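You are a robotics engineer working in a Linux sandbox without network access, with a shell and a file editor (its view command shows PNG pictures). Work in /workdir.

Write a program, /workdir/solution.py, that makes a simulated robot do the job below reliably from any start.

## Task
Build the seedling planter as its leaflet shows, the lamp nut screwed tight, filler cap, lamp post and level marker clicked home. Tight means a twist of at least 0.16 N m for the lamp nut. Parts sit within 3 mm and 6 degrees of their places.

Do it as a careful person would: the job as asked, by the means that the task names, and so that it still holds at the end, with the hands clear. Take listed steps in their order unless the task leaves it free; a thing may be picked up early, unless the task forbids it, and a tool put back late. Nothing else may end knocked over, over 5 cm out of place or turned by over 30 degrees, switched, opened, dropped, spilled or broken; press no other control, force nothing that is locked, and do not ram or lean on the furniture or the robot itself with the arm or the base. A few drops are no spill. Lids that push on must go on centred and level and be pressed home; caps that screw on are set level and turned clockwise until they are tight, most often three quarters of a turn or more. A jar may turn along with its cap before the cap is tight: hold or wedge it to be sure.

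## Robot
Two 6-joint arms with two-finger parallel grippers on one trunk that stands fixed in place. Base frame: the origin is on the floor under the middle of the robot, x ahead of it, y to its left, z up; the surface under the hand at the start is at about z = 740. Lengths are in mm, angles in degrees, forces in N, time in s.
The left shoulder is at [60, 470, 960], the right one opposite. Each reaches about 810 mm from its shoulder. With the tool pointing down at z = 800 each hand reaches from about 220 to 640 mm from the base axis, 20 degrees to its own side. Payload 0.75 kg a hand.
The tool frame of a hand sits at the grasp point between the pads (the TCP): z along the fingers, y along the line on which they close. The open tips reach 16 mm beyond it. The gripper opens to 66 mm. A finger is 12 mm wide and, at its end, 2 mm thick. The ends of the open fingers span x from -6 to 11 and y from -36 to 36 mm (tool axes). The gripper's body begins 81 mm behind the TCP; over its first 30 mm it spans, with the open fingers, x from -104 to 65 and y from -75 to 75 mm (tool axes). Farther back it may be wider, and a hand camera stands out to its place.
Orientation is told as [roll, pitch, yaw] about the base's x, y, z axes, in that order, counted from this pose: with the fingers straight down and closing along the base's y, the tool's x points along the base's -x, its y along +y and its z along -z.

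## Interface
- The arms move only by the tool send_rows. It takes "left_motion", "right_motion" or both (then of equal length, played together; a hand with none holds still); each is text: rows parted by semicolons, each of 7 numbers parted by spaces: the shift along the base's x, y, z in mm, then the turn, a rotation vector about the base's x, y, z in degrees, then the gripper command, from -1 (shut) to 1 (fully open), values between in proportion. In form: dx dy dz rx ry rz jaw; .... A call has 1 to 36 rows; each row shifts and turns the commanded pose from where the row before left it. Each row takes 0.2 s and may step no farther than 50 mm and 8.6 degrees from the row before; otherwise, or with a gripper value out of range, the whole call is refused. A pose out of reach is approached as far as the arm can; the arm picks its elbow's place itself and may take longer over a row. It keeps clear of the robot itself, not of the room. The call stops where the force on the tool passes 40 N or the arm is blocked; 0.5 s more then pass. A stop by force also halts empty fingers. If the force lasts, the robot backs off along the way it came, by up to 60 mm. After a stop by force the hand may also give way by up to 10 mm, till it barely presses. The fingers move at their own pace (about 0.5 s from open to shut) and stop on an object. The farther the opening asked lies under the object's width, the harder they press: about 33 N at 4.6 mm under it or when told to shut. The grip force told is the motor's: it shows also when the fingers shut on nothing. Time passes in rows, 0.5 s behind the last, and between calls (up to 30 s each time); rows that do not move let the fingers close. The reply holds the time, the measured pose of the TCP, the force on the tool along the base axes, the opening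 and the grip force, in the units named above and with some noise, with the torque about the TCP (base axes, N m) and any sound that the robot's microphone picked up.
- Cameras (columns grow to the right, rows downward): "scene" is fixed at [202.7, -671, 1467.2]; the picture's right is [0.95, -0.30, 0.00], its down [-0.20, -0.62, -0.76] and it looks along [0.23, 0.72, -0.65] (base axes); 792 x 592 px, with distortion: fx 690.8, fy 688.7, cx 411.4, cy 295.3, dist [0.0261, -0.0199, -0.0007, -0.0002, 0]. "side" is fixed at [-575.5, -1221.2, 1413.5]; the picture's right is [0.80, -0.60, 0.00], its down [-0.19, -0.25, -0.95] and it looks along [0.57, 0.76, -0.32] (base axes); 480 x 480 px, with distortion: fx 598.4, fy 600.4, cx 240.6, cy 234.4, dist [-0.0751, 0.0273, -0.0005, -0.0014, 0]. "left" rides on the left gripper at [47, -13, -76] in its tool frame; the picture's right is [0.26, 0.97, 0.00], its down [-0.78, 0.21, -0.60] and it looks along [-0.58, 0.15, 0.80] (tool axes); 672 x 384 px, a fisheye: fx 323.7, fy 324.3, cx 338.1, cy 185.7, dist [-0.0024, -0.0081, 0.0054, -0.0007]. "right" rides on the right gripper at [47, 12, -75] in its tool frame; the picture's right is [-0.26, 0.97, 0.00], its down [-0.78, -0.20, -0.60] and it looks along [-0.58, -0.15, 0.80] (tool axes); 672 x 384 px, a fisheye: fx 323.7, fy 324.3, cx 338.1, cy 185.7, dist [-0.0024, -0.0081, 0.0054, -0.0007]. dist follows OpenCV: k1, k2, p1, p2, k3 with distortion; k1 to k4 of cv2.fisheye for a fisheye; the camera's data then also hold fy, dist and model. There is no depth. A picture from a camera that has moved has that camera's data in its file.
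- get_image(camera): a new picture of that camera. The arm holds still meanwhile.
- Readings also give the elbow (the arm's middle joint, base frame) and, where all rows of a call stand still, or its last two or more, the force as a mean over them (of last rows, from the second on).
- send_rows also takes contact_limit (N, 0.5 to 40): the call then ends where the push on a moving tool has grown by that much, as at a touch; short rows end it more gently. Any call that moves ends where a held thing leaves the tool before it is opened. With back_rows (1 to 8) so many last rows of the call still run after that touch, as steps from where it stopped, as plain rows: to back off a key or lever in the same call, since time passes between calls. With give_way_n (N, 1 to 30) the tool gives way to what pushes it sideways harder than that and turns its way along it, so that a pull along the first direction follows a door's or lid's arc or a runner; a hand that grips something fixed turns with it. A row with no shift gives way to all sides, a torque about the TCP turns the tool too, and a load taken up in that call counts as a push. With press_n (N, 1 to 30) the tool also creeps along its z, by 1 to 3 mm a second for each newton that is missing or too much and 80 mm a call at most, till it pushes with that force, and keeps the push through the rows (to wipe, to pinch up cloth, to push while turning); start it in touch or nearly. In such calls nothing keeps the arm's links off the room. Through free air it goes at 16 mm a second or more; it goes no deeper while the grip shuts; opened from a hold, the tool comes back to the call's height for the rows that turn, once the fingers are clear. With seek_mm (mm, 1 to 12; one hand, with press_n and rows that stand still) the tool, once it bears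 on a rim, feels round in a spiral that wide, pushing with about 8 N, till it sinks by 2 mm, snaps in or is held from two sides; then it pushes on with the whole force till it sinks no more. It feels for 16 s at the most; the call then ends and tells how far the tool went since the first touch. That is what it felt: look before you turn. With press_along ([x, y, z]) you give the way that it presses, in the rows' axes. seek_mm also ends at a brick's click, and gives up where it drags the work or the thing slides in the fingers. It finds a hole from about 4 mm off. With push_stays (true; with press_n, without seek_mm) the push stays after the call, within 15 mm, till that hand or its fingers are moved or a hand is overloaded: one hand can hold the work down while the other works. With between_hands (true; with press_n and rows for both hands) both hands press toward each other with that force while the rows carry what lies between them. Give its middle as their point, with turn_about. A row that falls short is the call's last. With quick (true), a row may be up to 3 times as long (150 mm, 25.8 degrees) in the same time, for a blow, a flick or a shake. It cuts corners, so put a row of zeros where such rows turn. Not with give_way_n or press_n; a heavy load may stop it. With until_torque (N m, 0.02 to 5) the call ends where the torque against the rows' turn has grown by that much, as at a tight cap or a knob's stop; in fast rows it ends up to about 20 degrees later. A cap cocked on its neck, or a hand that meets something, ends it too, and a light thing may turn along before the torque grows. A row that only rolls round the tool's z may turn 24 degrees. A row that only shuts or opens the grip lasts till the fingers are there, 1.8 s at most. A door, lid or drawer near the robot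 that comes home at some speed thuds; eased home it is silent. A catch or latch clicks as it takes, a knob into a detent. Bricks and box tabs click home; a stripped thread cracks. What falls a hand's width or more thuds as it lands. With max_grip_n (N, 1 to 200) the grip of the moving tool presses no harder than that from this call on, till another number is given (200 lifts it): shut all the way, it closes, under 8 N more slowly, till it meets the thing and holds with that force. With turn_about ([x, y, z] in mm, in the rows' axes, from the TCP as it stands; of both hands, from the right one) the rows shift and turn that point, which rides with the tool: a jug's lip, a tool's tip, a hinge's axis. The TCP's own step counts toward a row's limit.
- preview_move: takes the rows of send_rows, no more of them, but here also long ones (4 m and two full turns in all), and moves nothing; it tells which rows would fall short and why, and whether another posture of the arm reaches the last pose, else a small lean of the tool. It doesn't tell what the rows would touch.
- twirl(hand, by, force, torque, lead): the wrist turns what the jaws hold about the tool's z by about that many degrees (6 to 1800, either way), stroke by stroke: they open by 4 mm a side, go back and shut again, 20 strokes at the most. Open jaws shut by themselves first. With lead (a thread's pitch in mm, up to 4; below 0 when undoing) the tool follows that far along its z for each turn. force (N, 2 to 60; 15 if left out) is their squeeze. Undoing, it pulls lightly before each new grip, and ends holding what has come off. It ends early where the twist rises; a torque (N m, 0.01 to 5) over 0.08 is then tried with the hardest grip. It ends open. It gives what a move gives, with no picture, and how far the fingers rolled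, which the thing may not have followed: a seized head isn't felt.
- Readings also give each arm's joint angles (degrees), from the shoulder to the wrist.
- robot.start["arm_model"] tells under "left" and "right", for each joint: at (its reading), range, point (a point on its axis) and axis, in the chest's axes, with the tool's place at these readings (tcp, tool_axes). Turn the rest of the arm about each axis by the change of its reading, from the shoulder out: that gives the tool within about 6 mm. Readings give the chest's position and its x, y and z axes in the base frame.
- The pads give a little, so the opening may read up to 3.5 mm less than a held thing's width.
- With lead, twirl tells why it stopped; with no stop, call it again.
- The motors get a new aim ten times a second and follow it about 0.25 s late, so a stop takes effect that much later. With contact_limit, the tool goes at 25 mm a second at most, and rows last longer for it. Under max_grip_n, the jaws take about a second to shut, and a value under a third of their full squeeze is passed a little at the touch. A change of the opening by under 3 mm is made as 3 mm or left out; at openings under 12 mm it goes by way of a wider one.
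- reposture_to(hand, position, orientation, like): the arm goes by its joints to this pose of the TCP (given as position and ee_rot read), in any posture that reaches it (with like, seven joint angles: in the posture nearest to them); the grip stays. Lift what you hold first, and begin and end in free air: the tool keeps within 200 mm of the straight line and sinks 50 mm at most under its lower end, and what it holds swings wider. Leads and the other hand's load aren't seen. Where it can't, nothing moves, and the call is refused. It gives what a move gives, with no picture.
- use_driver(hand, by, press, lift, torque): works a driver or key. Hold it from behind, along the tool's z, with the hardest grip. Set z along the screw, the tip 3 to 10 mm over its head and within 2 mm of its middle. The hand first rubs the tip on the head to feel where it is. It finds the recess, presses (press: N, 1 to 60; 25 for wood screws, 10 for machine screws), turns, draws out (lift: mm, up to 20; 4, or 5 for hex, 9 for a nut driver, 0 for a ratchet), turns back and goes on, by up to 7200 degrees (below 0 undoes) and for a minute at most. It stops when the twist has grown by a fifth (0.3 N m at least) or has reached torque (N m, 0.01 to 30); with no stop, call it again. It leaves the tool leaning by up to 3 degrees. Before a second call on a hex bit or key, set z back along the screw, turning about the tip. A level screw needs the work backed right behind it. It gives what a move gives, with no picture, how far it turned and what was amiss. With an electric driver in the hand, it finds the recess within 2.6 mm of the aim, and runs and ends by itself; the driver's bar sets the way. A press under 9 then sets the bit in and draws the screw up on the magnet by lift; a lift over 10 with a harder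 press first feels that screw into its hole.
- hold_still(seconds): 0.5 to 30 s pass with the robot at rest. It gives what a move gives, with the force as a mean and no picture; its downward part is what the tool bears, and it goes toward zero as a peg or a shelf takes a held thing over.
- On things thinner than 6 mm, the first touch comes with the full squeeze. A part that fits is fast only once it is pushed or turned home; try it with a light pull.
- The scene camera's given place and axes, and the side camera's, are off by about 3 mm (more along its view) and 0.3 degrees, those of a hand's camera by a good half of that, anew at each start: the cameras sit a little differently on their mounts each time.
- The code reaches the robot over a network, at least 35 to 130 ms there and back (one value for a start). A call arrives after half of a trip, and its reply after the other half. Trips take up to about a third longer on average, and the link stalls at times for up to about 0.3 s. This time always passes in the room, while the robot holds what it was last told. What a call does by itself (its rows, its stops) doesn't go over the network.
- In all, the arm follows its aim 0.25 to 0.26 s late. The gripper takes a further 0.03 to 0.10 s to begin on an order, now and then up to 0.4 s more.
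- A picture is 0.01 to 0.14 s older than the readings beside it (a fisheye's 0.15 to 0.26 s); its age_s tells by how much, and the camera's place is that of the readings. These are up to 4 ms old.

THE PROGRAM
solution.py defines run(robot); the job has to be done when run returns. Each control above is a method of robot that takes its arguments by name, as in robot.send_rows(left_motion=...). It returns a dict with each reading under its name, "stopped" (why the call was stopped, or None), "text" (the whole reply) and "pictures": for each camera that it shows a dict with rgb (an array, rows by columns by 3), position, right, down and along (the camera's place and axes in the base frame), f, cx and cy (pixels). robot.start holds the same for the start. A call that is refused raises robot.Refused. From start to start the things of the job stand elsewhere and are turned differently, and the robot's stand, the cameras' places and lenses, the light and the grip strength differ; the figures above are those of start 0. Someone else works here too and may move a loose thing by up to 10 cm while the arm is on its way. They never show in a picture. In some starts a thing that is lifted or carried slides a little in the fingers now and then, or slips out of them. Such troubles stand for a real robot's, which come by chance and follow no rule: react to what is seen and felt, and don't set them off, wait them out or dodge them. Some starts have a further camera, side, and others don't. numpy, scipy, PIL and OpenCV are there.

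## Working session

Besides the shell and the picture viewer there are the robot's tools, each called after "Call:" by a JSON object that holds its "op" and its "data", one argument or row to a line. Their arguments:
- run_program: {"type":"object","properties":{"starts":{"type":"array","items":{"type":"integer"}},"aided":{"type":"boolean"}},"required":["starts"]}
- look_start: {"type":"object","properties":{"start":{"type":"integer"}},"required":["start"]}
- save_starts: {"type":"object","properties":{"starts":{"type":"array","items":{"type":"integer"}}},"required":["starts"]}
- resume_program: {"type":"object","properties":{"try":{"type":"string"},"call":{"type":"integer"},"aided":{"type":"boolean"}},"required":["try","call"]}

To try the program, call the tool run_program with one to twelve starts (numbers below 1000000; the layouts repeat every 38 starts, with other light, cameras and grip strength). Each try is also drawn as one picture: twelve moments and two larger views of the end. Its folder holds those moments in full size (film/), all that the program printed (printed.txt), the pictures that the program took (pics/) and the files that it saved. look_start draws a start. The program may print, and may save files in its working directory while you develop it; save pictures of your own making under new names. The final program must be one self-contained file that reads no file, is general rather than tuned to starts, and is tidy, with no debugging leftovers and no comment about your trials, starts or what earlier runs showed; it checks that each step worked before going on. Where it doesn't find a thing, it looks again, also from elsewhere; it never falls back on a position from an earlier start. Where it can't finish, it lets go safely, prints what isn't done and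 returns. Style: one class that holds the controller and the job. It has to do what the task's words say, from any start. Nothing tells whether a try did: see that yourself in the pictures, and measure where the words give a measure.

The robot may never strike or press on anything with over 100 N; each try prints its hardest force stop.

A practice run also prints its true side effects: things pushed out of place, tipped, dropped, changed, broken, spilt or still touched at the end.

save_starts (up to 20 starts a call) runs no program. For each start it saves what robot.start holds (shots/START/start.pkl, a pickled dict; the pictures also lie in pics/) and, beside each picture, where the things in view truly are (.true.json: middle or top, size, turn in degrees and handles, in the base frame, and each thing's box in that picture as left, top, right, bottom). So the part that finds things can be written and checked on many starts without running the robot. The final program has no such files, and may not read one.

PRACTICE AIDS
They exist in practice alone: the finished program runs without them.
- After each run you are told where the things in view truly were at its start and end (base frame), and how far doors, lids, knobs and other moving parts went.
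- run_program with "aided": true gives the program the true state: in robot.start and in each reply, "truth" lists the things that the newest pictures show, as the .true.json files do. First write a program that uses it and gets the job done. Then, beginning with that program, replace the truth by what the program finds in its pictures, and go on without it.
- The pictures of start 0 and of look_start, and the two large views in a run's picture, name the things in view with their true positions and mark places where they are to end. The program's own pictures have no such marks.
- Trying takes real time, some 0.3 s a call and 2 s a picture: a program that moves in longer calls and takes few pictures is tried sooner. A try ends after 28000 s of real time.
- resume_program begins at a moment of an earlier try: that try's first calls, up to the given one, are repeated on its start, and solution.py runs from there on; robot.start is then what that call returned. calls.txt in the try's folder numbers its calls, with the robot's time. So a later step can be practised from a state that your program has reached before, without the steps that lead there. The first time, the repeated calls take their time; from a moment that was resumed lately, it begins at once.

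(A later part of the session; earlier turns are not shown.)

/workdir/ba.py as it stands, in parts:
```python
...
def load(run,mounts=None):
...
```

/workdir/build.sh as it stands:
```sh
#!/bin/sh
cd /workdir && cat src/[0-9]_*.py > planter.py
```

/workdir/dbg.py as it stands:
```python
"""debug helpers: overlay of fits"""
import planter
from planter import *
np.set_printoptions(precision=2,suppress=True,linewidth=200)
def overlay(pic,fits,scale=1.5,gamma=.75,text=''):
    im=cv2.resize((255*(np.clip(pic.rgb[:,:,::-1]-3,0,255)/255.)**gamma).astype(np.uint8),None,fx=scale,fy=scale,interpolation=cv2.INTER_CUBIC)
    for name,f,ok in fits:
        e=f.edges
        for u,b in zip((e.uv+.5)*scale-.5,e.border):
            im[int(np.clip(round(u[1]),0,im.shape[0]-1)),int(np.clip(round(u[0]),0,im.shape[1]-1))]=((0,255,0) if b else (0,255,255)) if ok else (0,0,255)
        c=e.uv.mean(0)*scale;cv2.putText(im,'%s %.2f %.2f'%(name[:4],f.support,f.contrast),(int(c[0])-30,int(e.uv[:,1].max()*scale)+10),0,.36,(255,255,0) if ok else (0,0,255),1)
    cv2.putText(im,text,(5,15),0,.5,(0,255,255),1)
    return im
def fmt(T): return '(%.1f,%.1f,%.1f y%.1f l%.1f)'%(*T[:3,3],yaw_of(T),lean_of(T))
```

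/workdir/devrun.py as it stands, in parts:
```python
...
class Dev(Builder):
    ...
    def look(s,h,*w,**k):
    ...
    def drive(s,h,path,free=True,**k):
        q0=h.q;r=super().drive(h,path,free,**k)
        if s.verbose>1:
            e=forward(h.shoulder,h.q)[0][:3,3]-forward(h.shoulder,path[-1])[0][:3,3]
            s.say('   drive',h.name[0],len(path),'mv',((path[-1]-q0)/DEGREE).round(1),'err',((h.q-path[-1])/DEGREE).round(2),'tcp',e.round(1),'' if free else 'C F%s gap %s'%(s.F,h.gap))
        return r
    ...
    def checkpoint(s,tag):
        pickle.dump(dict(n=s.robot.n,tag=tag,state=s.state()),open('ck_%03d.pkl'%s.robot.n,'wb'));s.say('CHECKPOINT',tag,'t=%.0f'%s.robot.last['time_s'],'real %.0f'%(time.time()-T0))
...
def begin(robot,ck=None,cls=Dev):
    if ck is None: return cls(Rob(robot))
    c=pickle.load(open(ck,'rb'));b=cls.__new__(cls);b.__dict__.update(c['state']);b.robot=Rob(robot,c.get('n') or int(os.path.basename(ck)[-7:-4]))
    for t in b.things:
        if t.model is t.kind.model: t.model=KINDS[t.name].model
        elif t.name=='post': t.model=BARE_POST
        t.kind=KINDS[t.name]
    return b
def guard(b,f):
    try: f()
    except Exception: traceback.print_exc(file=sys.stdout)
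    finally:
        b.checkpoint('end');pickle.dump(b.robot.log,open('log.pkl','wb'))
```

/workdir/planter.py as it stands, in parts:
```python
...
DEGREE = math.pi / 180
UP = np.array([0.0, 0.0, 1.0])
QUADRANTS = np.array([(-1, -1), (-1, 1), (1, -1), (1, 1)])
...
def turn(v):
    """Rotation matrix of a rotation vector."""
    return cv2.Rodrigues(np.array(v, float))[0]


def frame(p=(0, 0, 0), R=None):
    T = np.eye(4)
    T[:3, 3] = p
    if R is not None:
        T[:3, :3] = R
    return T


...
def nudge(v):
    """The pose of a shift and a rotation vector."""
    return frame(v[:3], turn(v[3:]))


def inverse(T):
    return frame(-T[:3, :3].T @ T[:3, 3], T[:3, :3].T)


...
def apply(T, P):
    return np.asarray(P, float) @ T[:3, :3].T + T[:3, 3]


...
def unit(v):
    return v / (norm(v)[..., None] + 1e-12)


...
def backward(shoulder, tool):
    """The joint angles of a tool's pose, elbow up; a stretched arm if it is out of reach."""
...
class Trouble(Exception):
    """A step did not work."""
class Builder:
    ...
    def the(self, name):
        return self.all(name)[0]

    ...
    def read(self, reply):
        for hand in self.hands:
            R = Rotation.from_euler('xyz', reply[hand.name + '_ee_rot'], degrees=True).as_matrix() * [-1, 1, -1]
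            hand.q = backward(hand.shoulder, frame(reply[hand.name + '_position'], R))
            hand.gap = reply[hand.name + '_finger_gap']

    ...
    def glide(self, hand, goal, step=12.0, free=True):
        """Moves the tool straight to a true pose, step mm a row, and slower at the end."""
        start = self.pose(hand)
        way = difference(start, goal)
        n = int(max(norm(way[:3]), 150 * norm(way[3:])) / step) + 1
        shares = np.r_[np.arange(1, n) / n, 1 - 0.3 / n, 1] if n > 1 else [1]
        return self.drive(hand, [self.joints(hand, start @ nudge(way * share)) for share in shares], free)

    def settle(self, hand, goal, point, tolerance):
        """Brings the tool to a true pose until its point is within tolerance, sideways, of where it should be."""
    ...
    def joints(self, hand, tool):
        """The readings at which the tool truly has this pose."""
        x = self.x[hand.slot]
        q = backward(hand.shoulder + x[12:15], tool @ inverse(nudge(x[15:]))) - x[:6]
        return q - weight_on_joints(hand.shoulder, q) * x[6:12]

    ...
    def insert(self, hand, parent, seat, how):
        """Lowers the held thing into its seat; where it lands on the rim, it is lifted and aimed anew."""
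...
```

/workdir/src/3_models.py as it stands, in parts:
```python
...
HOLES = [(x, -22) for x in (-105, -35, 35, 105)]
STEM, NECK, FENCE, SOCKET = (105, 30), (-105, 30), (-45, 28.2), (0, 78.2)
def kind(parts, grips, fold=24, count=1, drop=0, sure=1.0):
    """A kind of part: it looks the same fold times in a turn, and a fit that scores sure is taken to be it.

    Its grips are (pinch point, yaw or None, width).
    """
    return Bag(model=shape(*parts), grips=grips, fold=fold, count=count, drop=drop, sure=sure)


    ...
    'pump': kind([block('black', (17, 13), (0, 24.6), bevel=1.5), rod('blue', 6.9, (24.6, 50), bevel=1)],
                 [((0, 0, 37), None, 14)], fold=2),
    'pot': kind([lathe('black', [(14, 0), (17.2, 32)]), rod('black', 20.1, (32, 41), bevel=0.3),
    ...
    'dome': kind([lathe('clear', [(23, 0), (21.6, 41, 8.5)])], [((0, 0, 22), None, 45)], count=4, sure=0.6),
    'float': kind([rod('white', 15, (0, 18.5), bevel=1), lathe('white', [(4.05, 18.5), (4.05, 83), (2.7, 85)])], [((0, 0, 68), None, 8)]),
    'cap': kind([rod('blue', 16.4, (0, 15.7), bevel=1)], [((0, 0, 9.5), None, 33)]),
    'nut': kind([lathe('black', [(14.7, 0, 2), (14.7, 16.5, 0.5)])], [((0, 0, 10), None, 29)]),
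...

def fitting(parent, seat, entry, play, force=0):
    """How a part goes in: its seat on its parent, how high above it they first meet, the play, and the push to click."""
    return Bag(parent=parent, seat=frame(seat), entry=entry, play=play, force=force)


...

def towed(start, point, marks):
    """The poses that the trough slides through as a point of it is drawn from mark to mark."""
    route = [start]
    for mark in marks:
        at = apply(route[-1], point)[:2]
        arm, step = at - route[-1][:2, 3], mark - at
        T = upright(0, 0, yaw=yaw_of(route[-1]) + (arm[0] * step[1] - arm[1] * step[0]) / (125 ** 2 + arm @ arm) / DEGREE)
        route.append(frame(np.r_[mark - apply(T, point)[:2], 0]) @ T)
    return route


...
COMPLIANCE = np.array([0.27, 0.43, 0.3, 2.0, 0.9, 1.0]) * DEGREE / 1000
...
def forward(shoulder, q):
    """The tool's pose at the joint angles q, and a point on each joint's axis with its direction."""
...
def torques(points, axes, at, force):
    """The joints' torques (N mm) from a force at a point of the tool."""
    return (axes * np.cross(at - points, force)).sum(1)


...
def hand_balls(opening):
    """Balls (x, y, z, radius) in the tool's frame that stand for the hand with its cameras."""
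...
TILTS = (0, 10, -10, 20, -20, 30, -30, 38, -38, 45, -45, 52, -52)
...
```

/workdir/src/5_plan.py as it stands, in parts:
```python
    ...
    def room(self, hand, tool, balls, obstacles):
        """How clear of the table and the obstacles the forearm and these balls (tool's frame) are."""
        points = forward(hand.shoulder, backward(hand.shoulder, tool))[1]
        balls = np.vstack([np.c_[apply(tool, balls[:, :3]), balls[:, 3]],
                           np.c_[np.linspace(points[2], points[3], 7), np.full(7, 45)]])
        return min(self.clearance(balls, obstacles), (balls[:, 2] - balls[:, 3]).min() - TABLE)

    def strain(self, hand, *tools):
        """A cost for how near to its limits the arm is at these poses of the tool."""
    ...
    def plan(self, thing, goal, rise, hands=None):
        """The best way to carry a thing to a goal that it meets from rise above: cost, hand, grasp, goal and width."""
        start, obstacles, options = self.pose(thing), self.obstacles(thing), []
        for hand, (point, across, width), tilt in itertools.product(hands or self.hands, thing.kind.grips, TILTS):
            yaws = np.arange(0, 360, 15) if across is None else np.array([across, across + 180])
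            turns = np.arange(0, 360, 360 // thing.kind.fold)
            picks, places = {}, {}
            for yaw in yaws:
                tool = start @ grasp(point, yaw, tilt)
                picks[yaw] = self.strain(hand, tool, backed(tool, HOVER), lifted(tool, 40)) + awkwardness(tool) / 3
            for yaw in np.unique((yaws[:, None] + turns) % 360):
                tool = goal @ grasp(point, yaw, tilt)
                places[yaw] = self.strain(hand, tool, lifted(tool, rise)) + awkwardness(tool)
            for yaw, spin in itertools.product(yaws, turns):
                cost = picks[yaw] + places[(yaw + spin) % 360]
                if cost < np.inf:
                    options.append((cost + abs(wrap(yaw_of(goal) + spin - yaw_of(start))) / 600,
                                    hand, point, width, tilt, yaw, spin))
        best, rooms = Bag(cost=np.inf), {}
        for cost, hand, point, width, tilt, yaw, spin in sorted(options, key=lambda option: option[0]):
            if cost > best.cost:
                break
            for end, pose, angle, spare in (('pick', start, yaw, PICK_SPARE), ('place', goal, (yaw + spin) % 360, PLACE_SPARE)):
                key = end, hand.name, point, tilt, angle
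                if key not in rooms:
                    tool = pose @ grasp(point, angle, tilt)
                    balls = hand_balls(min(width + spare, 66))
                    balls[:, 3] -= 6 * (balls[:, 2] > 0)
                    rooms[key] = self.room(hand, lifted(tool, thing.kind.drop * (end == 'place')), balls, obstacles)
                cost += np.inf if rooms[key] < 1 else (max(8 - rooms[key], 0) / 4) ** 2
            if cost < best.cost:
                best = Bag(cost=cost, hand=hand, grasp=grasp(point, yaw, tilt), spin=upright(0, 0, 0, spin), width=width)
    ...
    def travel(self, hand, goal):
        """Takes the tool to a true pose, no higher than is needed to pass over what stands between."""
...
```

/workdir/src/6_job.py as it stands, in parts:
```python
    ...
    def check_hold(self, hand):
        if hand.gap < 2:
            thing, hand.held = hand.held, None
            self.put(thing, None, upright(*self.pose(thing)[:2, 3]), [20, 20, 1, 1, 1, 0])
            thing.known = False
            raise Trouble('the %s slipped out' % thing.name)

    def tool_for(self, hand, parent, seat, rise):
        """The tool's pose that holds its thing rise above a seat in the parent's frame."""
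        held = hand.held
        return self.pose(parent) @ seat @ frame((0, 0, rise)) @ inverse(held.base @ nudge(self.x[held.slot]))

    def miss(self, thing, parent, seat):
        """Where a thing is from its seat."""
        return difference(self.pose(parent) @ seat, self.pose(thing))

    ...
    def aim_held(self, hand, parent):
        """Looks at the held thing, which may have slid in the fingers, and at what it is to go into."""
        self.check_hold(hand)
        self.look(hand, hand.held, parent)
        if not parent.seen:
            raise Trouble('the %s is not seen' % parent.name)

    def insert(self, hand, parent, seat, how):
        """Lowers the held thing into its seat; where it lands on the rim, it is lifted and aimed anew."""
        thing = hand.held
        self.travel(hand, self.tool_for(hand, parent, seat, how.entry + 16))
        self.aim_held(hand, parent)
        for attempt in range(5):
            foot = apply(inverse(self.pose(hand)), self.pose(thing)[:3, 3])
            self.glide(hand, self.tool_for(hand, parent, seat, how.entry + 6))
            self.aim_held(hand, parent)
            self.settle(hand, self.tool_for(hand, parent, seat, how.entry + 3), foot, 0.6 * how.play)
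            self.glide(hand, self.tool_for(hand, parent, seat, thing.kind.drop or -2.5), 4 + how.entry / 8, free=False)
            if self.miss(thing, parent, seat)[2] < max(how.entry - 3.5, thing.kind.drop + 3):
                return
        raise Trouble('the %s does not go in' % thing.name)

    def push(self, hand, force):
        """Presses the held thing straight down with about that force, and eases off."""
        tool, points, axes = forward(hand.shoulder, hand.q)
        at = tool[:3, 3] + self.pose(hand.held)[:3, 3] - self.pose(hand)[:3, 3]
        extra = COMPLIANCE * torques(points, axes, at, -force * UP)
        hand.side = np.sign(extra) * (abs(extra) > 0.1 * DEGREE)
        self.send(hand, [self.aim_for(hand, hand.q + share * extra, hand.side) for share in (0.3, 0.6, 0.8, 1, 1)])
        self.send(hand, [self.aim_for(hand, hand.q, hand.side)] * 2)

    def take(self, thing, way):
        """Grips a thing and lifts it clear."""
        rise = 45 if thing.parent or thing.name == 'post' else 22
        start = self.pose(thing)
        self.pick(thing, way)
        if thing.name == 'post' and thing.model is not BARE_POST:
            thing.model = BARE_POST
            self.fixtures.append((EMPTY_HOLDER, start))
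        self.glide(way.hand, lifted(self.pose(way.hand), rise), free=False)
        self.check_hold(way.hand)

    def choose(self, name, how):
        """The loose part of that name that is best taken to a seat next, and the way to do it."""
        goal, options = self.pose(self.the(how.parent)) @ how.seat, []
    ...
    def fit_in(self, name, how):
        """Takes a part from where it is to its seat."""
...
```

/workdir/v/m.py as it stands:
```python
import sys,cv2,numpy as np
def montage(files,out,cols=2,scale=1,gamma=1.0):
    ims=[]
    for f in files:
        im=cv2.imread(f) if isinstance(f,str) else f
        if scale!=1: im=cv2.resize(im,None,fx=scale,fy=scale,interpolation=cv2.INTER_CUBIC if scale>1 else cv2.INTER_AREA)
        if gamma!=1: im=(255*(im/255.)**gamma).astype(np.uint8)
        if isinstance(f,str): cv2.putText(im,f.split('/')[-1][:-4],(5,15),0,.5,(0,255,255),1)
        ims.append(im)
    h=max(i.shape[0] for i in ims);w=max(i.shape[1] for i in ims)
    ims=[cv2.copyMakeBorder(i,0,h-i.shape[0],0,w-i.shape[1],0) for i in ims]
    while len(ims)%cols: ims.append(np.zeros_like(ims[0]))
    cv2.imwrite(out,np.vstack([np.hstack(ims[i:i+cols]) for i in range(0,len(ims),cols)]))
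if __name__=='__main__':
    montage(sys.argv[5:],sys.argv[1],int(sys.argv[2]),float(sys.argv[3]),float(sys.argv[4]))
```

View /workdir/v/a.png

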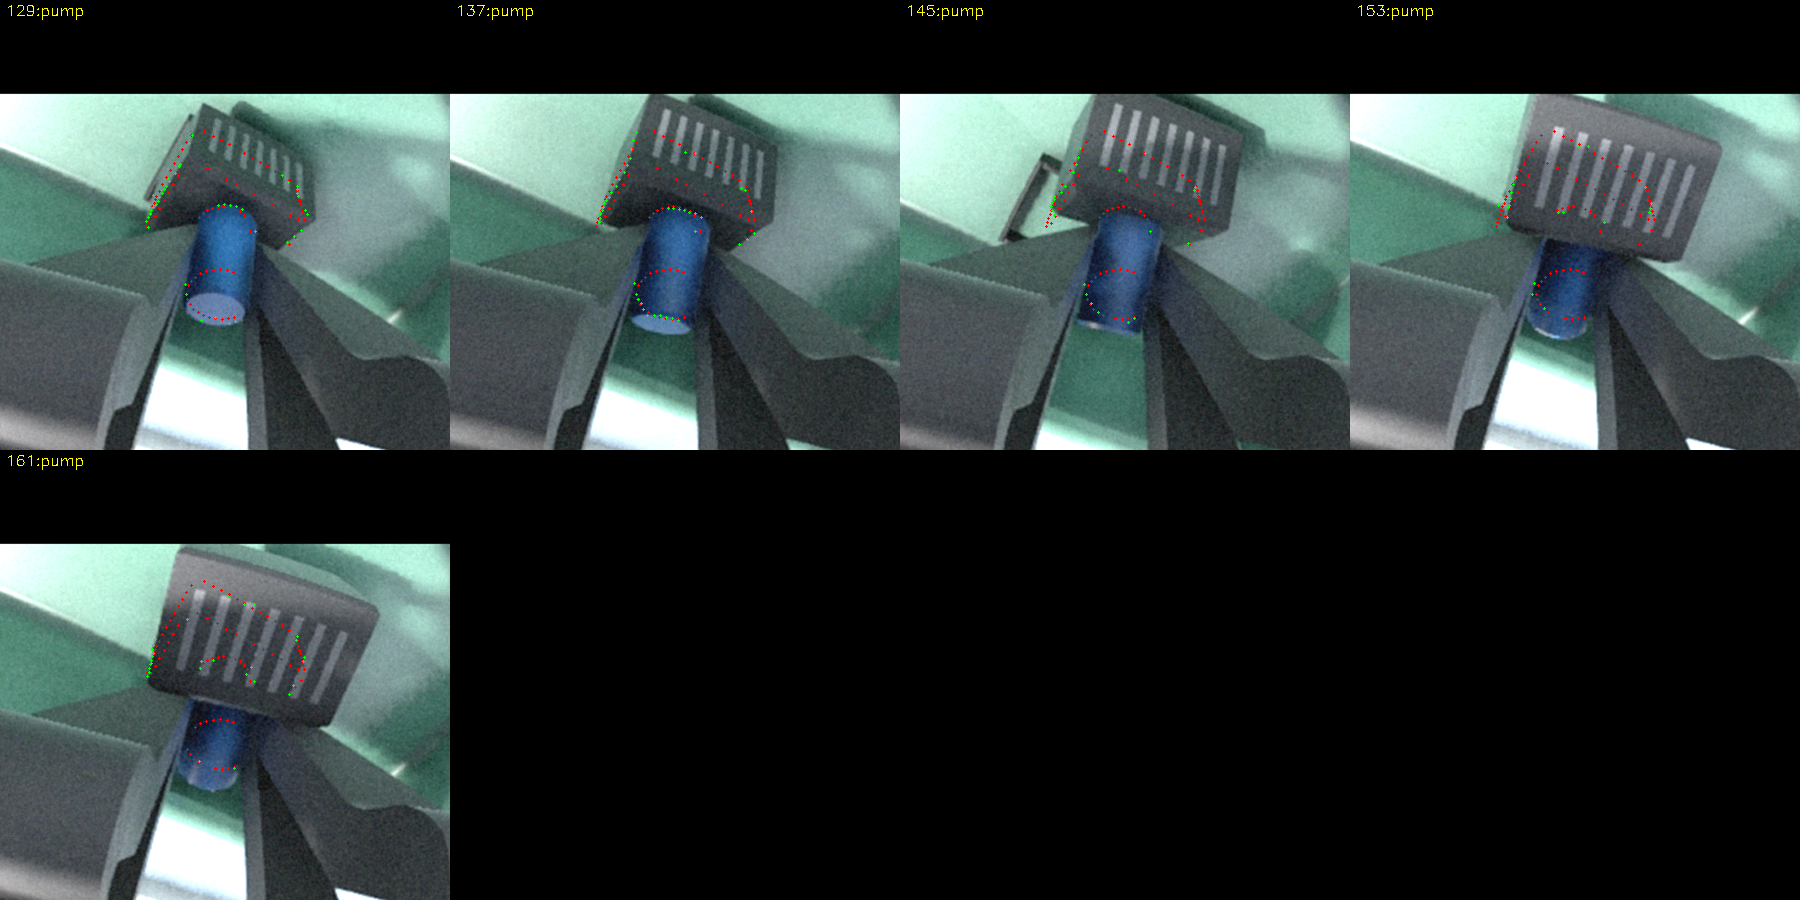

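```bash
cd /workdir
cat > v/t11.py <<'E'
import sys;sys.path.insert(0,'/workdir')
from dbg import *
import pickle
L=pickle.load(open('runs/013_start1/log.pkl','rb'))+pickle.load(open('runs/011_start1/log.pkl','rb'))
L=[l for l in L if l['name']=='send_rows']
for name,sh in (('left',np.array([60,470,960.])),('right',np.array([60,-470,960.]))):
  D=[]
  for i,l in enumerate(L):
    r=l['r'];R=Rotation.from_euler('xyz',r[name+'_ee_rot'],degrees=True).as_matrix()*[-1,1,-1]
    q=backward(sh,frame(r[name+'_position'],R))/DEGREE;j=np.array(r[name+'_joint angles'])
    if i<14: print(l['n'],r[name+'_position'],r[name+'_ee_rot'],q,j)
E
python v/t11.py; sed -n 1,40p kin.py
```

```text
112 [329.4, 166.4, 840.7] [-2.5, -11.6, -8.1] [-51.41  16.41  24.06   9.55  39.72 -49.88] [ 51.4  16.4   0.  114.   -9.4  39.8  49.8]
114 [333.7, 167.3, 809.9] [-1.9, -11.3, -8.0] [-50.94  20.99  24.25  10.8   35.63 -51.04] [ 50.9  21.    0.  114.2 -10.6  35.7  50.8]
115 [338.5, 164.3, 794.0] [-2.6, -11.6, -8.1] [-50.49  23.63  23.93  10.92  32.54 -50.83] [ 50.5  23.7   0.  113.9 -11.   32.6  50.9]
116 [338.1, 164.9, 790.6] [-2.4, -11.5, -8.0] [-50.53  24.11  23.98  11.21  32.26 -51.27] [ 50.5  24.1   0.  114.  -11.2  32.3  51.3]
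117 [338.3, 165.3, 789.2] [-2.1, -11.7, -8.4] [-50.62  24.31  24.04  11.85  32.08 -51.53] [ 50.6  24.3   0.  114.  -11.8  32.2  51.4]
118 [337.6, 165.4, 809.6] [-2.0, -11.6, -8.6] [-50.68  21.43  23.61  10.81  35.45 -50.17] [ 50.7  21.4   0.  113.6 -10.7  35.5  50. ]
119 [437.0, -17.4, 820.2] [0.7, -12.0, -75.7] [-50.86  56.61 -45.13  -4.74  67.38  26.16] [ 50.9  56.6   0.   44.9   4.7  67.3 -26.2]
121 [437.4, -16.0, 807.0] [0.9, -12.6, -76.2] [-50.68  56.69 -42.61  -5.08  64.23  27.16] [ 50.7  56.8   0.   47.3   5.1  64.3 -27.3]
123 [437.0, -15.6, 802.9] [1.0, -12.9, -76.6] [-50.65  56.57 -41.52  -5.28  62.98  27.74] [ 50.7  56.7   0.   48.3   5.2  63.2 -27.7]
124 [437.9, -17.1, 809.0] [1.0, -13.1, -76.7] [-50.64  56.45 -42.46  -5.36  63.87  27.8 ] [ 50.7  56.5   0.   47.4   5.2  64.  -27.7]
125 [438.2, -16.4, 806.6] [1.1, -13.0, -76.2] [-50.65  56.53 -42.16  -5.11  63.48  27.22] [ 50.7  56.5   0.   47.9   5.1  63.5 -27.2]
126 [438.1, -16.4, 806.9] [1.2, -13.0, -76.4] [-50.68  56.46 -42.07  -5.05  63.44  27.36] [ 50.7  56.5   0.   47.9   5.1  63.5 -27.5]
127 [438.3, -17.1, 802.4] [1.4, -13.5, -76.4] [-50.7   56.5  -41.19  -5.15  61.98  27.45] [ 50.7  56.6   0.   48.7   5.1  62.1 -27.5]
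128 [437.5, -15.3, 808.1] [1.2, -12.8, -76.4] [-50.68  56.17 -41.76  -4.95  63.6   27.32] [ 50.7  56.2   0.   48.2   4.9  63.6 -27.3]
112 [295.9, -419.6, 990.2] [1.2, -2.9, -2.3] [ 11.68 -22.8   36.29   0.48  73.41  13.82] [ 11.7 -22.8   0.  126.3   0.5  73.4  13.7]
114 [295.9, -419.6, 990.3] [1.2, -2.9, -2.3] [ 11.68 -22.81  36.27   0.48  73.43  13.82] [ 11.7 -22.8   0.  126.3   0.5  73.4  13.7]
115 [295.9, -419.6, 990.3] [1.2, -3.0, -2.3] [ 11.7  -22.88  36.33   0.46  73.35  13.85] [ 11.7 -22.8   0.  126.3   0.5  73.4  13.7]
116 [295.9, -419.6, 990.3] [1.2, -3.0, -2.3] [ 11.7  -22.88  36.33   0.46  73.35  13.85] [ 11.7 -22.8   0.  126.3   0.5  73.4  13.7]
117 [295.9, -419.6, 990.4] [1.2, -3.0, -2.3] [ 11.7  -22.88  36.31   0.46  73.37  13.85] [ 11.7 -22.9   0.  126.3   0.5  73.4  13.7]
118 [295.8, -419.6, 990.4] [1.2, -3.0, -2.3] [ 11.7  -22.9   36.33   0.46  73.37  13.85] [ 11.7 -22.9   0.  126.3   0.5  73.4  13.7]
119 [295.8, -419.6, 990.5] [1.2, -3.0, -2.3] [ 11.7  -22.9   36.31   0.46  73.39  13.85] [ 11.7 -22.9   0.  126.3   0.5  73.4  13.7]
121 [295.8, -419.6, 990.5] [1.2, -3.0, -2.3] [ 11.7  -22.9   36.31   0.46  73.39  13.85] [ 11.7 -22.9   0.  126.3   0.5  73.4  13.7]
123 [295.8, -419.6, 990.6] [1.2, -3.0, -2.3] [ 11.7  -22.91  36.3    0.46  73.41  13.85] [ 11.7 -22.9   0.  126.3   0.5  73.4  13.7]
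124 [295.8, -419.6, 990.6] [1.2, -3.0, -2.3] [ 11.7  -22.91  36.3    0.46  73.41  13.85] [ 11.7 -22.9   0.  126.3   0.5  73.4  13.7]
125 [295.8, -419.6, 990.6] [1.2, -3.0, -2.3] [ 11.7  -22.91  36.3    0.46  73.41  13.85] [ 11.7 -22.9   0.  126.3   0.5  73.4  13.7]
126 [295.8, -419.6, 990.6] [1.2, -3.0, -2.3] [ 11.7  -22.91  36.3    0.46  73.41  13.85] [ 11.7 -22.9   0.  126.3   0.5  73.4  13.7]
127 [295.8, -419.8, 990.9] [1.2, -3.0, -2.3] [ 11.65 -22.93  36.25   0.46  73.48  13.8 ] [ 11.7 -22.9   0.  126.3   0.5  73.4  13.7]
128 [295.8, -419.8, 990.9] [1.2, -3.0, -2.3] [ 11.65 -22.93  36.25   0.46  73.48  13.8 ] [ 11.7 -22.9   0.  126.3   0.5  73.4  13.7]
import numpy as np
from scipy.spatial.transform import Rotation as Rot
R0=np.diag([-1.,1,-1])
J=[0,1,3,4,5,6]
def rv(v):
    v=np.asarray(v,float);t=np.linalg.norm(v)
    if t<1e-12: return np.eye(3)
    k=v/t;K=np.array([[0,-k[2],k[1]],[k[2],0,-k[0]],[-k[1],k[0],0]])
    return np.eye(3)+np.sin(t)*K+(1-np.cos(t))*K@K
def lg(R): return Rot.from_matrix(R).as_rotvec()
def eul(e): return Rot.from_euler('xyz',e,degrees=True).as_matrix()@R0
class Arm:
    def __init__(s,m,chest=(0,0,960)):
        s.at=np.array(m['at'])[J];s.pt=np.array(m['point'])[J]+chest;s.ax=np.array(m['axis'])[J];s.ax/=np.linalg.norm(s.ax,axis=1)[:,None]
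        s.tcp=np.array(m['tcp'])+chest;u,_,v=np.linalg.svd(np.array(m['tool_axes']).T);s.R=u@v;s.rng=np.array(m['range'])[J]
    def fk(s,q,full=False):
        R=np.eye(3);t=np.zeros(3);P=[];A=[]
        for i in range(6):
            P.append(R@s.pt[i]+t);A.append(R@s.ax[i])
            r=rv(s.ax[i]*np.radians(q[i]-s.at[i]))
            t=t+R@(s.pt[i]-r@s.pt[i]);R=R@r
        p=R@s.tcp+t
        if full: return p,R@s.R,np.array(P),np.array(A)
        return p,R@s.R
    def jac(s,q):
        p,R,P,A=s.fk(q,True)
        return np.vstack([np.cross(A,p-P).T,A.T])
    def ik(s,p,R,q):
        q=np.array(q,float)
        for i in range(50):
            p0,R0_=s.fk(q);e=np.r_[p-p0,200*lg(R@R0_.T)]
            if np.linalg.norm(e)<1e-3: break
            Jm=s.jac(q)*np.array([1,1,1,200,200,200])[:,None]
            d=np.degrees(np.linalg.solve(Jm.T@Jm+1*np.eye(6),Jm.T@e));q+=d*min(1,15/abs(d).max())
        return q,np.linalg.norm(e)
```

```bash
cd /workdir && python - <<'E'
p='src/3_models.py';s=open(p).read()
s=s.replace("[((0, 0, 37), None, 14)], fold=2)","[((0, 0, 18), 90, 34), ((0, 0, 18), 0, 26), ((0, 0, 37), None, 14)], fold=2)")
s=s.replace("(2.7, 85)])], [((0, 0, 68), None, 8)]),","(2.7, 85)])],\n                  [((0, 0, 34), None, 8), ((0, 0, 60), None, 8)]),")
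a=s.index("def fitting(");b=s.index("def towed(")
s=s[:a]+'''def fitting(parent, seat, entry, reach, lean, force=0):
    """How a part goes in: its seat on its parent, how high above it they first meet, and the push that clicks it home.

    It enters leaning by so many degrees; its leading side is reach from its axis, below 0 where it goes over a peg.
    """
    return Bag(parent=parent, seat=frame(seat), entry=entry, reach=reach, lean=lean * DEGREE, force=force)


FITTINGS = {
    'pump': [fitting('trough', (*FENCE, 5), 7.5, 21, 7)],
    'float': [fitting('trough', (*STEM, 5), 11, 15, 7)],
    'deck': [fitting('trough', (0, 0, 55), 28, 0, 0)],
    'marker': [fitting('float', (0, 0, 76), 9, -8, 0, 22)],
    'cap': [fitting('deck', (*NECK, 10.5), 12.2, -16, 7, 22)],
    'pot': [fitting('deck', (*at, -21.5), 32, 14, 0) for at in HOLES[::-1]],
    'plug': [fitting('deck', (*at, -18.5), 38, 11, 0) for at in HOLES[::-1]],
    'dome': [fitting('deck', (*at, 10.5), 9, -23, 6) for at in HOLES[::-1]],
    'post': [fitting('trough', (*SOCKET, 15), 42, 11, 8, 22)],
    'head': [fitting('post', (0, 0, 155), 20, -11, 8)],
    'nut': [fitting('post', (0, 0, 177.3), 10.7, -5, 0)],
}


'''+s[b:]
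open(p,'w').write(s)
p='src/5_plan.py';s=open(p).read()
s=s.replace("for hand, (point, across, width), tilt in itertools.product(hands or self.hands, thing.kind.grips, TILTS):\n",
"for hand, (rank, (point, across, width)), tilt in itertools.product(hands or self.hands, enumerate(thing.kind.grips), TILTS):\n")
s=s.replace("cost = picks[yaw] + places[(yaw + spin) % 360]\n","cost = picks[yaw] + places[(yaw + spin) % 360] + rank\n")
s=s.replace("key = end, hand.name, point, tilt, angle","key = end, hand.name, point, width, tilt, angle")
open(p,'w').write(s)
p='src/6_job.py';s=open(p).read()
a=s.index("    def insert(");b=s.index("    def push(")
s=s[:a]+'''    def bear(self, hand, stages):
        """Moves the held thing through stages of (true pose, force on it at its foot, rows); the joints' give makes the force."""
        held, path, q = hand.held, [], hand.q
        in_tool = held.base @ nudge(self.x[held.slot])
        for pose, force, rows in stages:
            goal = self.joints(hand, pose @ inverse(in_tool))
            tool, points, axes = forward(hand.shoulder, goal)
            goal = goal + COMPLIANCE * torques(points, axes, (tool @ in_tool)[:3, 3], force)
            path += list(np.linspace(q, goal, rows + 1)[1:])
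            q = goal
        return self.drive(hand, path, free=False)

    def lead_in(self, hand, parent, seat, how):
        """Starts the held thing in its seat: leaning, so that one side dips in first and feels its way to the wall."""
        thing, rim = hand.held, seat @ frame((0, 0, how.entry))
        balls, obstacles = hand_balls(hand.gap), self.obstacles(thing)

        def leaning(side, shift, rise, share=1.0):
            return rim @ frame(np.sign(how.reach) * shift * side + rise * UP, turn(share * how.lean * np.cross(UP, side)))

        def cost(side):
            tool = self.tool_for(hand, parent, leaning(side, -2, 0), 0)
            return self.strain(hand, tool) + max(6 - self.room(hand, tool, balls, obstacles), 0)

        side = min(np.c_[unit(QUADRANTS), np.zeros(4)], key=cost)
        foot = apply(inverse(self.pose(hand)), self.pose(thing)[:3, 3])
        above = self.tool_for(hand, parent, leaning(side, -2, abs(how.reach) * how.lean + 4), 0)
        self.glide(hand, above, 8)
        self.settle(hand, above, foot, 1.2)
        place = self.pose(parent)
        toward = np.sign(how.reach) * (place @ rim)[:3, :3] @ side
        for st in [(place @ leaning(side, -2, 0), -2 * UP, 3),
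                         (place @ leaning(side, 0, 0), 3 * toward - 2 * UP, 4),
                         (place @ leaning(side, 0, -2, 0.6), 2 * toward - 2 * UP, 2),
                         (place @ leaning(side, 0, -4, 0), -2 * UP, 3)]:
            self.bear(hand, [st])
            self.miss(thing, parent, seat)

    def insert(self, hand, parent, seat, how):
        """Lowers the held thing into its seat; where it lands on the rim, it is lifted and aimed anew."""
        thing = hand.held
        for attempt in range(5):
            self.travel(hand, self.tool_for(hand, parent, seat, how.entry + 14))
            self.aim_held(hand, parent)
            if how.lean:
                self.lead_in(hand, parent, seat, how)
            else:
                foot = apply(inverse(self.pose(hand)), self.pose(thing)[:3, 3])
                self.glide(hand, self.tool_for(hand, parent, seat, how.entry + 6))
                self.settle(hand, self.tool_for(hand, parent, seat, how.entry + 3), foot, 1)
            self.bear(hand, [(self.pose(parent) @ seat @ frame(thing.kind.drop * UP), -1.5 * UP * (not thing.kind.drop), 4)])
            if self.miss(thing, parent, seat)[2] < max(how.entry - 3.5, thing.kind.drop + 3):
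                return
        raise Trouble('the %s does not go in' % thing.name)

'''+s[b:]
s=s.replace("""        self.check_hold(way.hand)

    def choose""","""        self.check_hold(way.hand)
        self.look(way.hand, thing)

    def choose""")
open(p,'w').write(s)
E
./build.sh; cat > solution.py <<'E'
import sys;sys.path.insert(0,'/workdir')
from devrun import *
def run(robot):
    b=begin(robot,'/workdir/runs/011_start1/ck_111.pkl');b.verbose=2
    def f():
        for n in ('pump','float','deck'):
            t=b.the(n);how=FITTINGS[n][0];b.fit_in(n,how);b.miss(t,t.parent,how.seat);b.checkpoint(n)
    guard(b,f)
E
```

```text
(no output)
```

Call:
{"op": "resume_program", "data": {
  "try": "011_start1",
  "call": 111,
  "aided": true
}}

```text
start 1: the program ran to its end; ended at 254 s after 29 calls; force stops 0; side effects: pl float is still touched; pl float does not stay where it was left; picture: runs/015_start1/film.png
truly, at the start (base frame, mm): planter trough middle [574.0, 36.0, 771.0], turned -99.0 degrees; water pump middle [397.0, 163.0, 765.0], turned -114.0 degrees; level float middle [413.0, 79.0, 782.0], turned -77.0 degrees; planter deck middle [548.0, 278.0, 757.0], turned 5.0 degrees; net pot middle [342.0, 301.0, 760.0], turned -106.0 degrees; seedling plug middle [372.0, 385.0, 770.0], turned -111.0 degrees; grow dome middle [338.0, -269.0, 760.0], turned -130.0 degrees; net pot middle [489.0, 405.0, 760.0], turned -110.0 degrees; seedling plug middle [528.0, 489.0, 770.0], turned -38.0 degrees; grow dome middle [416.0, -371.0, 760.0], turned -126.0 degrees; net pot middle [596.0, 399.0, 760.0], turned -66.0 degrees; seedling plug middle [607.0, 509.0, 770.0], turned -2.0 degrees; grow dome middle [567.0, -377.0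, 760.0], turned -73.0 degrees; net pot middle [777.0, 364.0, 760.0], turned -95.0 degrees; seedling plug middle [694.0, 472.0, 770.0], turned 53.0 degrees; grow dome middle [752.0, -351.0, 760.0], turned -87.0 degrees
truly, at the end (base frame, mm): planter trough middle [397.0, 4.0, 771.0], turned 179.0 degrees; water pump middle [442.0, -6.0, 771.0], turned -1.0 degrees; level float middle [291.0, -7.0, 814.0], turned -77.0 degrees; planter deck middle [548.0, 278.0, 757.0], turned 5.0 degrees; net pot middle [342.0, 301.0, 760.0], turned -106.0 degrees; seedling plug middle [372.0, 385.0, 770.0], turned -111.0 degrees; grow dome middle [338.0, -269.0, 760.0], turned -130.0 degrees; net pot middle [489.0, 405.0, 760.0], turned -110.0 degrees; seedling plug middle [528.0, 489.0, 770.0], turned -38.0 degrees; grow dome middle [416.0, -371.0, 760.0], turned -126.0 degrees; net pot middle [596.0, 399.0, 760.0], turned -66.0 degrees; seedling plug middle [607.0, 509.0, 770.0], turned -2.0 degrees; grow dome middle [567.0, -377.0, 760.0], turned -73.0 degrees; net pot middle [777.0, 364.0, 760.0], turned -95.0 degrees; seedling plug middle [694.0, 472.0, 770.0], turned 53.0 degrees; grow dome middle [752.0, -351.0, 760.0], turned -87.0 degrees
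#127    drive l 3 mv [ 1.5  0.3  1.2 -4.5 -0.9  3.5] err [ 0.01 -0.39 -0.43  0.    0.11 -0.31] tcp [ 2.1 -2.3  6.5] C F[4.9, -6.2, 7.0] gap 32.8
#127  miss pump [-0.4 -0.2  3.2 -0.1 -0.   0.3]
#128    drive l 4 mv [-0.   0.6  0.4 -0.1 -0.5  0.4] err [ 0.08 -0.81  0.12 -0.27 -0.15  0.08] tcp [ 1.7 -1.9  8.1] C F[-13.7, 15.0, 7.6] gap 32.8
#128  miss pump [-0.5  0.2  3.   0.3  0.   0.1]
#129  grip 43 gap 42.8 F 0.0
#130    drive l 5 mv [ 0.6 -5.6  2.2  0.1  3.4  0.1] err [-0.07  0.09  0.12  0.23 -0.3  -0.15] tcp [ 0.1 -0.1 -1.5] C F[16.5, -19.1, -5.6] gap 42.8
#131  look l pump[0.72/0.63/101] d=[-0.1 -1.1  0.6 -0.   0.1  0.3] trough[0.74/0.48/138] d=[ 0.2 -0.2  0.1 -0.   0.   0.1]
#131  miss pump [-0.2 -0.9  0.6  0.   0.1  0.2]
#131 CHECKPOINT pump t=237 real 55
#131 PICK float (262.3,155.5,740.2 y-0.0 l0.0) left cost 0.0 tilt 0 [ -57.   23.   26.   -0.   38. -148.]
#132    drive l 10 mv [ -8.4 -37.2  61.8   7.6 -17.  -12.3] err [-0.03 -0.14 -0.03 -0.01 -0.08 -0.15] tcp [ 0.3 -0.8  1.1] 
#133  look l float[0.90/0.71/90] d=[ 0.1 -0.2  0.   0.   0.  -0. ]
#134    drive l 4 mv [ 0.1  4.   1.  -0.  -4.7  0.2] err [-0.04  0.17 -0.19  0.16  0.45 -0.12] tcp [-0.3  0.6 -0.5] 
#135    drive l 4 mv [ 0.   2.5  0.6 -0.2 -3.6  0.1] err [ 0.07  0.16 -0.07 -0.1   0.11  0.19] tcp [ 0.   0.4 -0.8] 
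#136  grip 0 gap 6.8 F 32.8
#137    drive l 3 mv [ 0.  -3.1 -0.5  0.   3.7 -0. ] err [ 0.03  0.01  0.17  0.13 -0.25 -0.07] tcp [ 0.2  0.6 -0.7] C F[-0.7, 1.9, -9.1] gap 6.8
#138  look l float[1.00/0.58/44] d=[-0.3 -0.3  0.7  0.6  0.3 -0. ]
#139    drive l 21 mv [ -7.6  22.7 -43.7  -0.   20.5  -6.4] err [-0.2  -0.32  0.04  0.03 -0.02  0.  ] tcp [-1.3 -1.3  2.8] 
#140  look l float[0.93/0.28/44] d=[ 0.4 -0.2  0.7  0.1 -0.2 -0. ] !trough[0.49/0.22/126] d=[ 0.  0. -0. -0. -0.  0.]
Traceback (most recent call last):
  File "/workdir/devrun.py", line 74, in guard
    try: f()
         ~^^
  File "solution.py", line 7, in f
    t=b.the(n);how=FITTINGS[n][0];b.fit_in(n,how);b.miss(t,t.parent,how.seat);b.checkpoint(n)
                                  ~~~~~~~~^^^^^^^
  File "/workdir/planter.py", line 1405, in fit_in
    self.insert(hand, parent, seat, how)
    ~~~~~~~~~~~^^^^^^^^^^^^^^^^^^^^^^^^^
  File "/workdir/planter.py", line 1354, in insert
    self.aim_held(hand, parent)
    ~~~~~~~~~~~~~^^^^^^^^^^^^^^
  File "/workdir/planter.py", line 1309, in aim_held
    raise Trouble('the %s is not seen' % parent.name)
planter.Trouble: the trough is not seen
#140 CHECKPOINT end t=254 real 80
```

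```bash
cd /workdir && sed -n 1,22p runs/015_start1/printed.txt | cut -c1-200; python v/m.py v/a.png 2 0.9 1 runs/015_start1/ov/{121,131,138,140}.jpg
```

```text
#111 PICK pump (334.8,172.7,740.0 y66.1 l0.0) left cost 0.3 tilt 10 [-45.  35.   8.  -4.  53. -19.]
#112    drive l 8 mv [ 12.8  -5.1  29.6  -4.  -15.2  38.6] err [ 0.01 -0.04 -0.09  0.   -0.2  -0.16] tcp [ 1.  -0.9  0.6] 
#113  look l pump[0.98/0.84/105] d=[ 0.1 -0.2  0.  -0.   0.   0.1]
#114    drive l 4 mv [-0.3  2.5  2.  -0.2 -4.4  0.2] err [ 0.05 -0.03  0.19 -0.04 -0.04  0.19] tcp [-0.5  1.  -0.5] 
#115    drive l 4 mv [-0.2  1.9  0.9 -0.1 -2.9 -0.1] err [ 0.07  0.02 -0.22 -0.15  0.28  0.16] tcp [ 0.4 -0.3  0.7] 
#116    drive l 1 mv [-0.1  0.3  0.4  0.1 -0.7 -0.1] err [ 0.05  0.14 -0.12 -0.07  0.1   0.01] tcp [ 0.2  0.1 -0.5] 
#117  grip 0 gap 32.8 F 33.8
#118    drive l 3 mv [-0.  -2.8 -0.2  0.1  3.  -0.3] err [ 0.04  0.05  0.15  0.01 -0.21  0.04] tcp [-0.1  0.6 -1. ] C F[1.5, 0.1, -9.4] gap 32.8
#119  look l pump[0.99/0.60/80] d=[ 0.1  0.4  1.3 -0.4 -0.1  0.4]
#120    drive l 27 mv [  -4.1   24.6  -49.3   -3.3    7.5 -116.3] err [-0.02 -0.15 -0.2   0.06  0.26  0.13] tcp [ 0.3 -0.4  2.6] 
#121  look l pump[0.85/0.46/75] d=[-0.8 -0.7  0.4 -0.4 -0.2 -0.1] trough[0.84/0.41/116] d=[ 0.3 -0.1  0.  -0.   0.  -0. ]
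#122    drive l 4 mv [-2.6  0.7  0.4  7.9 -1.2 -5.1] err [ 0.03  0.23  0.18  0.09 -0.32 -0.07] tcp [ 0.2  0.8 -3.3] 
#123    drive l 1 mv [-0.  -0.2 -0.2 -0.1  0.3  0.1] err [-0.11  0.09 -0.21  0.31  0.44 -0.17] tcp [-0.6  0.5 -0.1] 
#124    drive l 3 mv [ 0.1  1.   0.5 -0.3 -1.1  0.2] err [-0.02 -0.68 -0.22 -0.22  0.02  0.09] tcp [ 1.2 -3.1  8.5] C F[3.9, -6.9, 6.2] gap 32.8
#124  miss pump [-0.8 -0.6  9.2 -4.8  4.8 -0. ]
#125    drive l 4 mv [-0.7  0.7  0.1 -0.9 -0.  -0.3] err [ 0.63 -0.53 -0.01  0.76 -0.24 -0.27] tcp [8.7 3.4 5.9] C F[2.2, 3.9, 5.3] gap 32.8
#125  miss pump [ 0.   0.2  7.1 -4.6  4.6  0.5]
#126    drive l 2 mv [ 0.6  0.5  0.6 -3.6 -0.5  2.4] err [ 0.45 -0.3  -0.49  0.46  0.24 -0.21] tcp [6.5 1.8 5.7] C F[-2.6, 5.9, 5.7] gap 32.8
#126  miss pump [-0.1 -0.3  4.8 -2.9  2.6  0.4]
#127    drive l 3 mv [ 1.5  0.3  1.2 -4.5 -0.9  3.5] err [ 0.01 -0.39 -0.43  0.    0.11 -0.31] tcp [ 2.1 -2.3  6.5] C F[4.9, -6.2, 7.0] gap 32.8
#127  miss pump [-0.4 -0.2  3.2 -0.1 -0.   0.3]
#128    drive l 4 mv [-0.   0.6  0.4 -0.1 -0.5  0.4] err [ 0.08 -0.81  0.12 -0.27 -0.15  0.08] tcp [ 1.7 -1.9  8.1] C F[-13.7, 15.0, 7.6] gap 32.8
```

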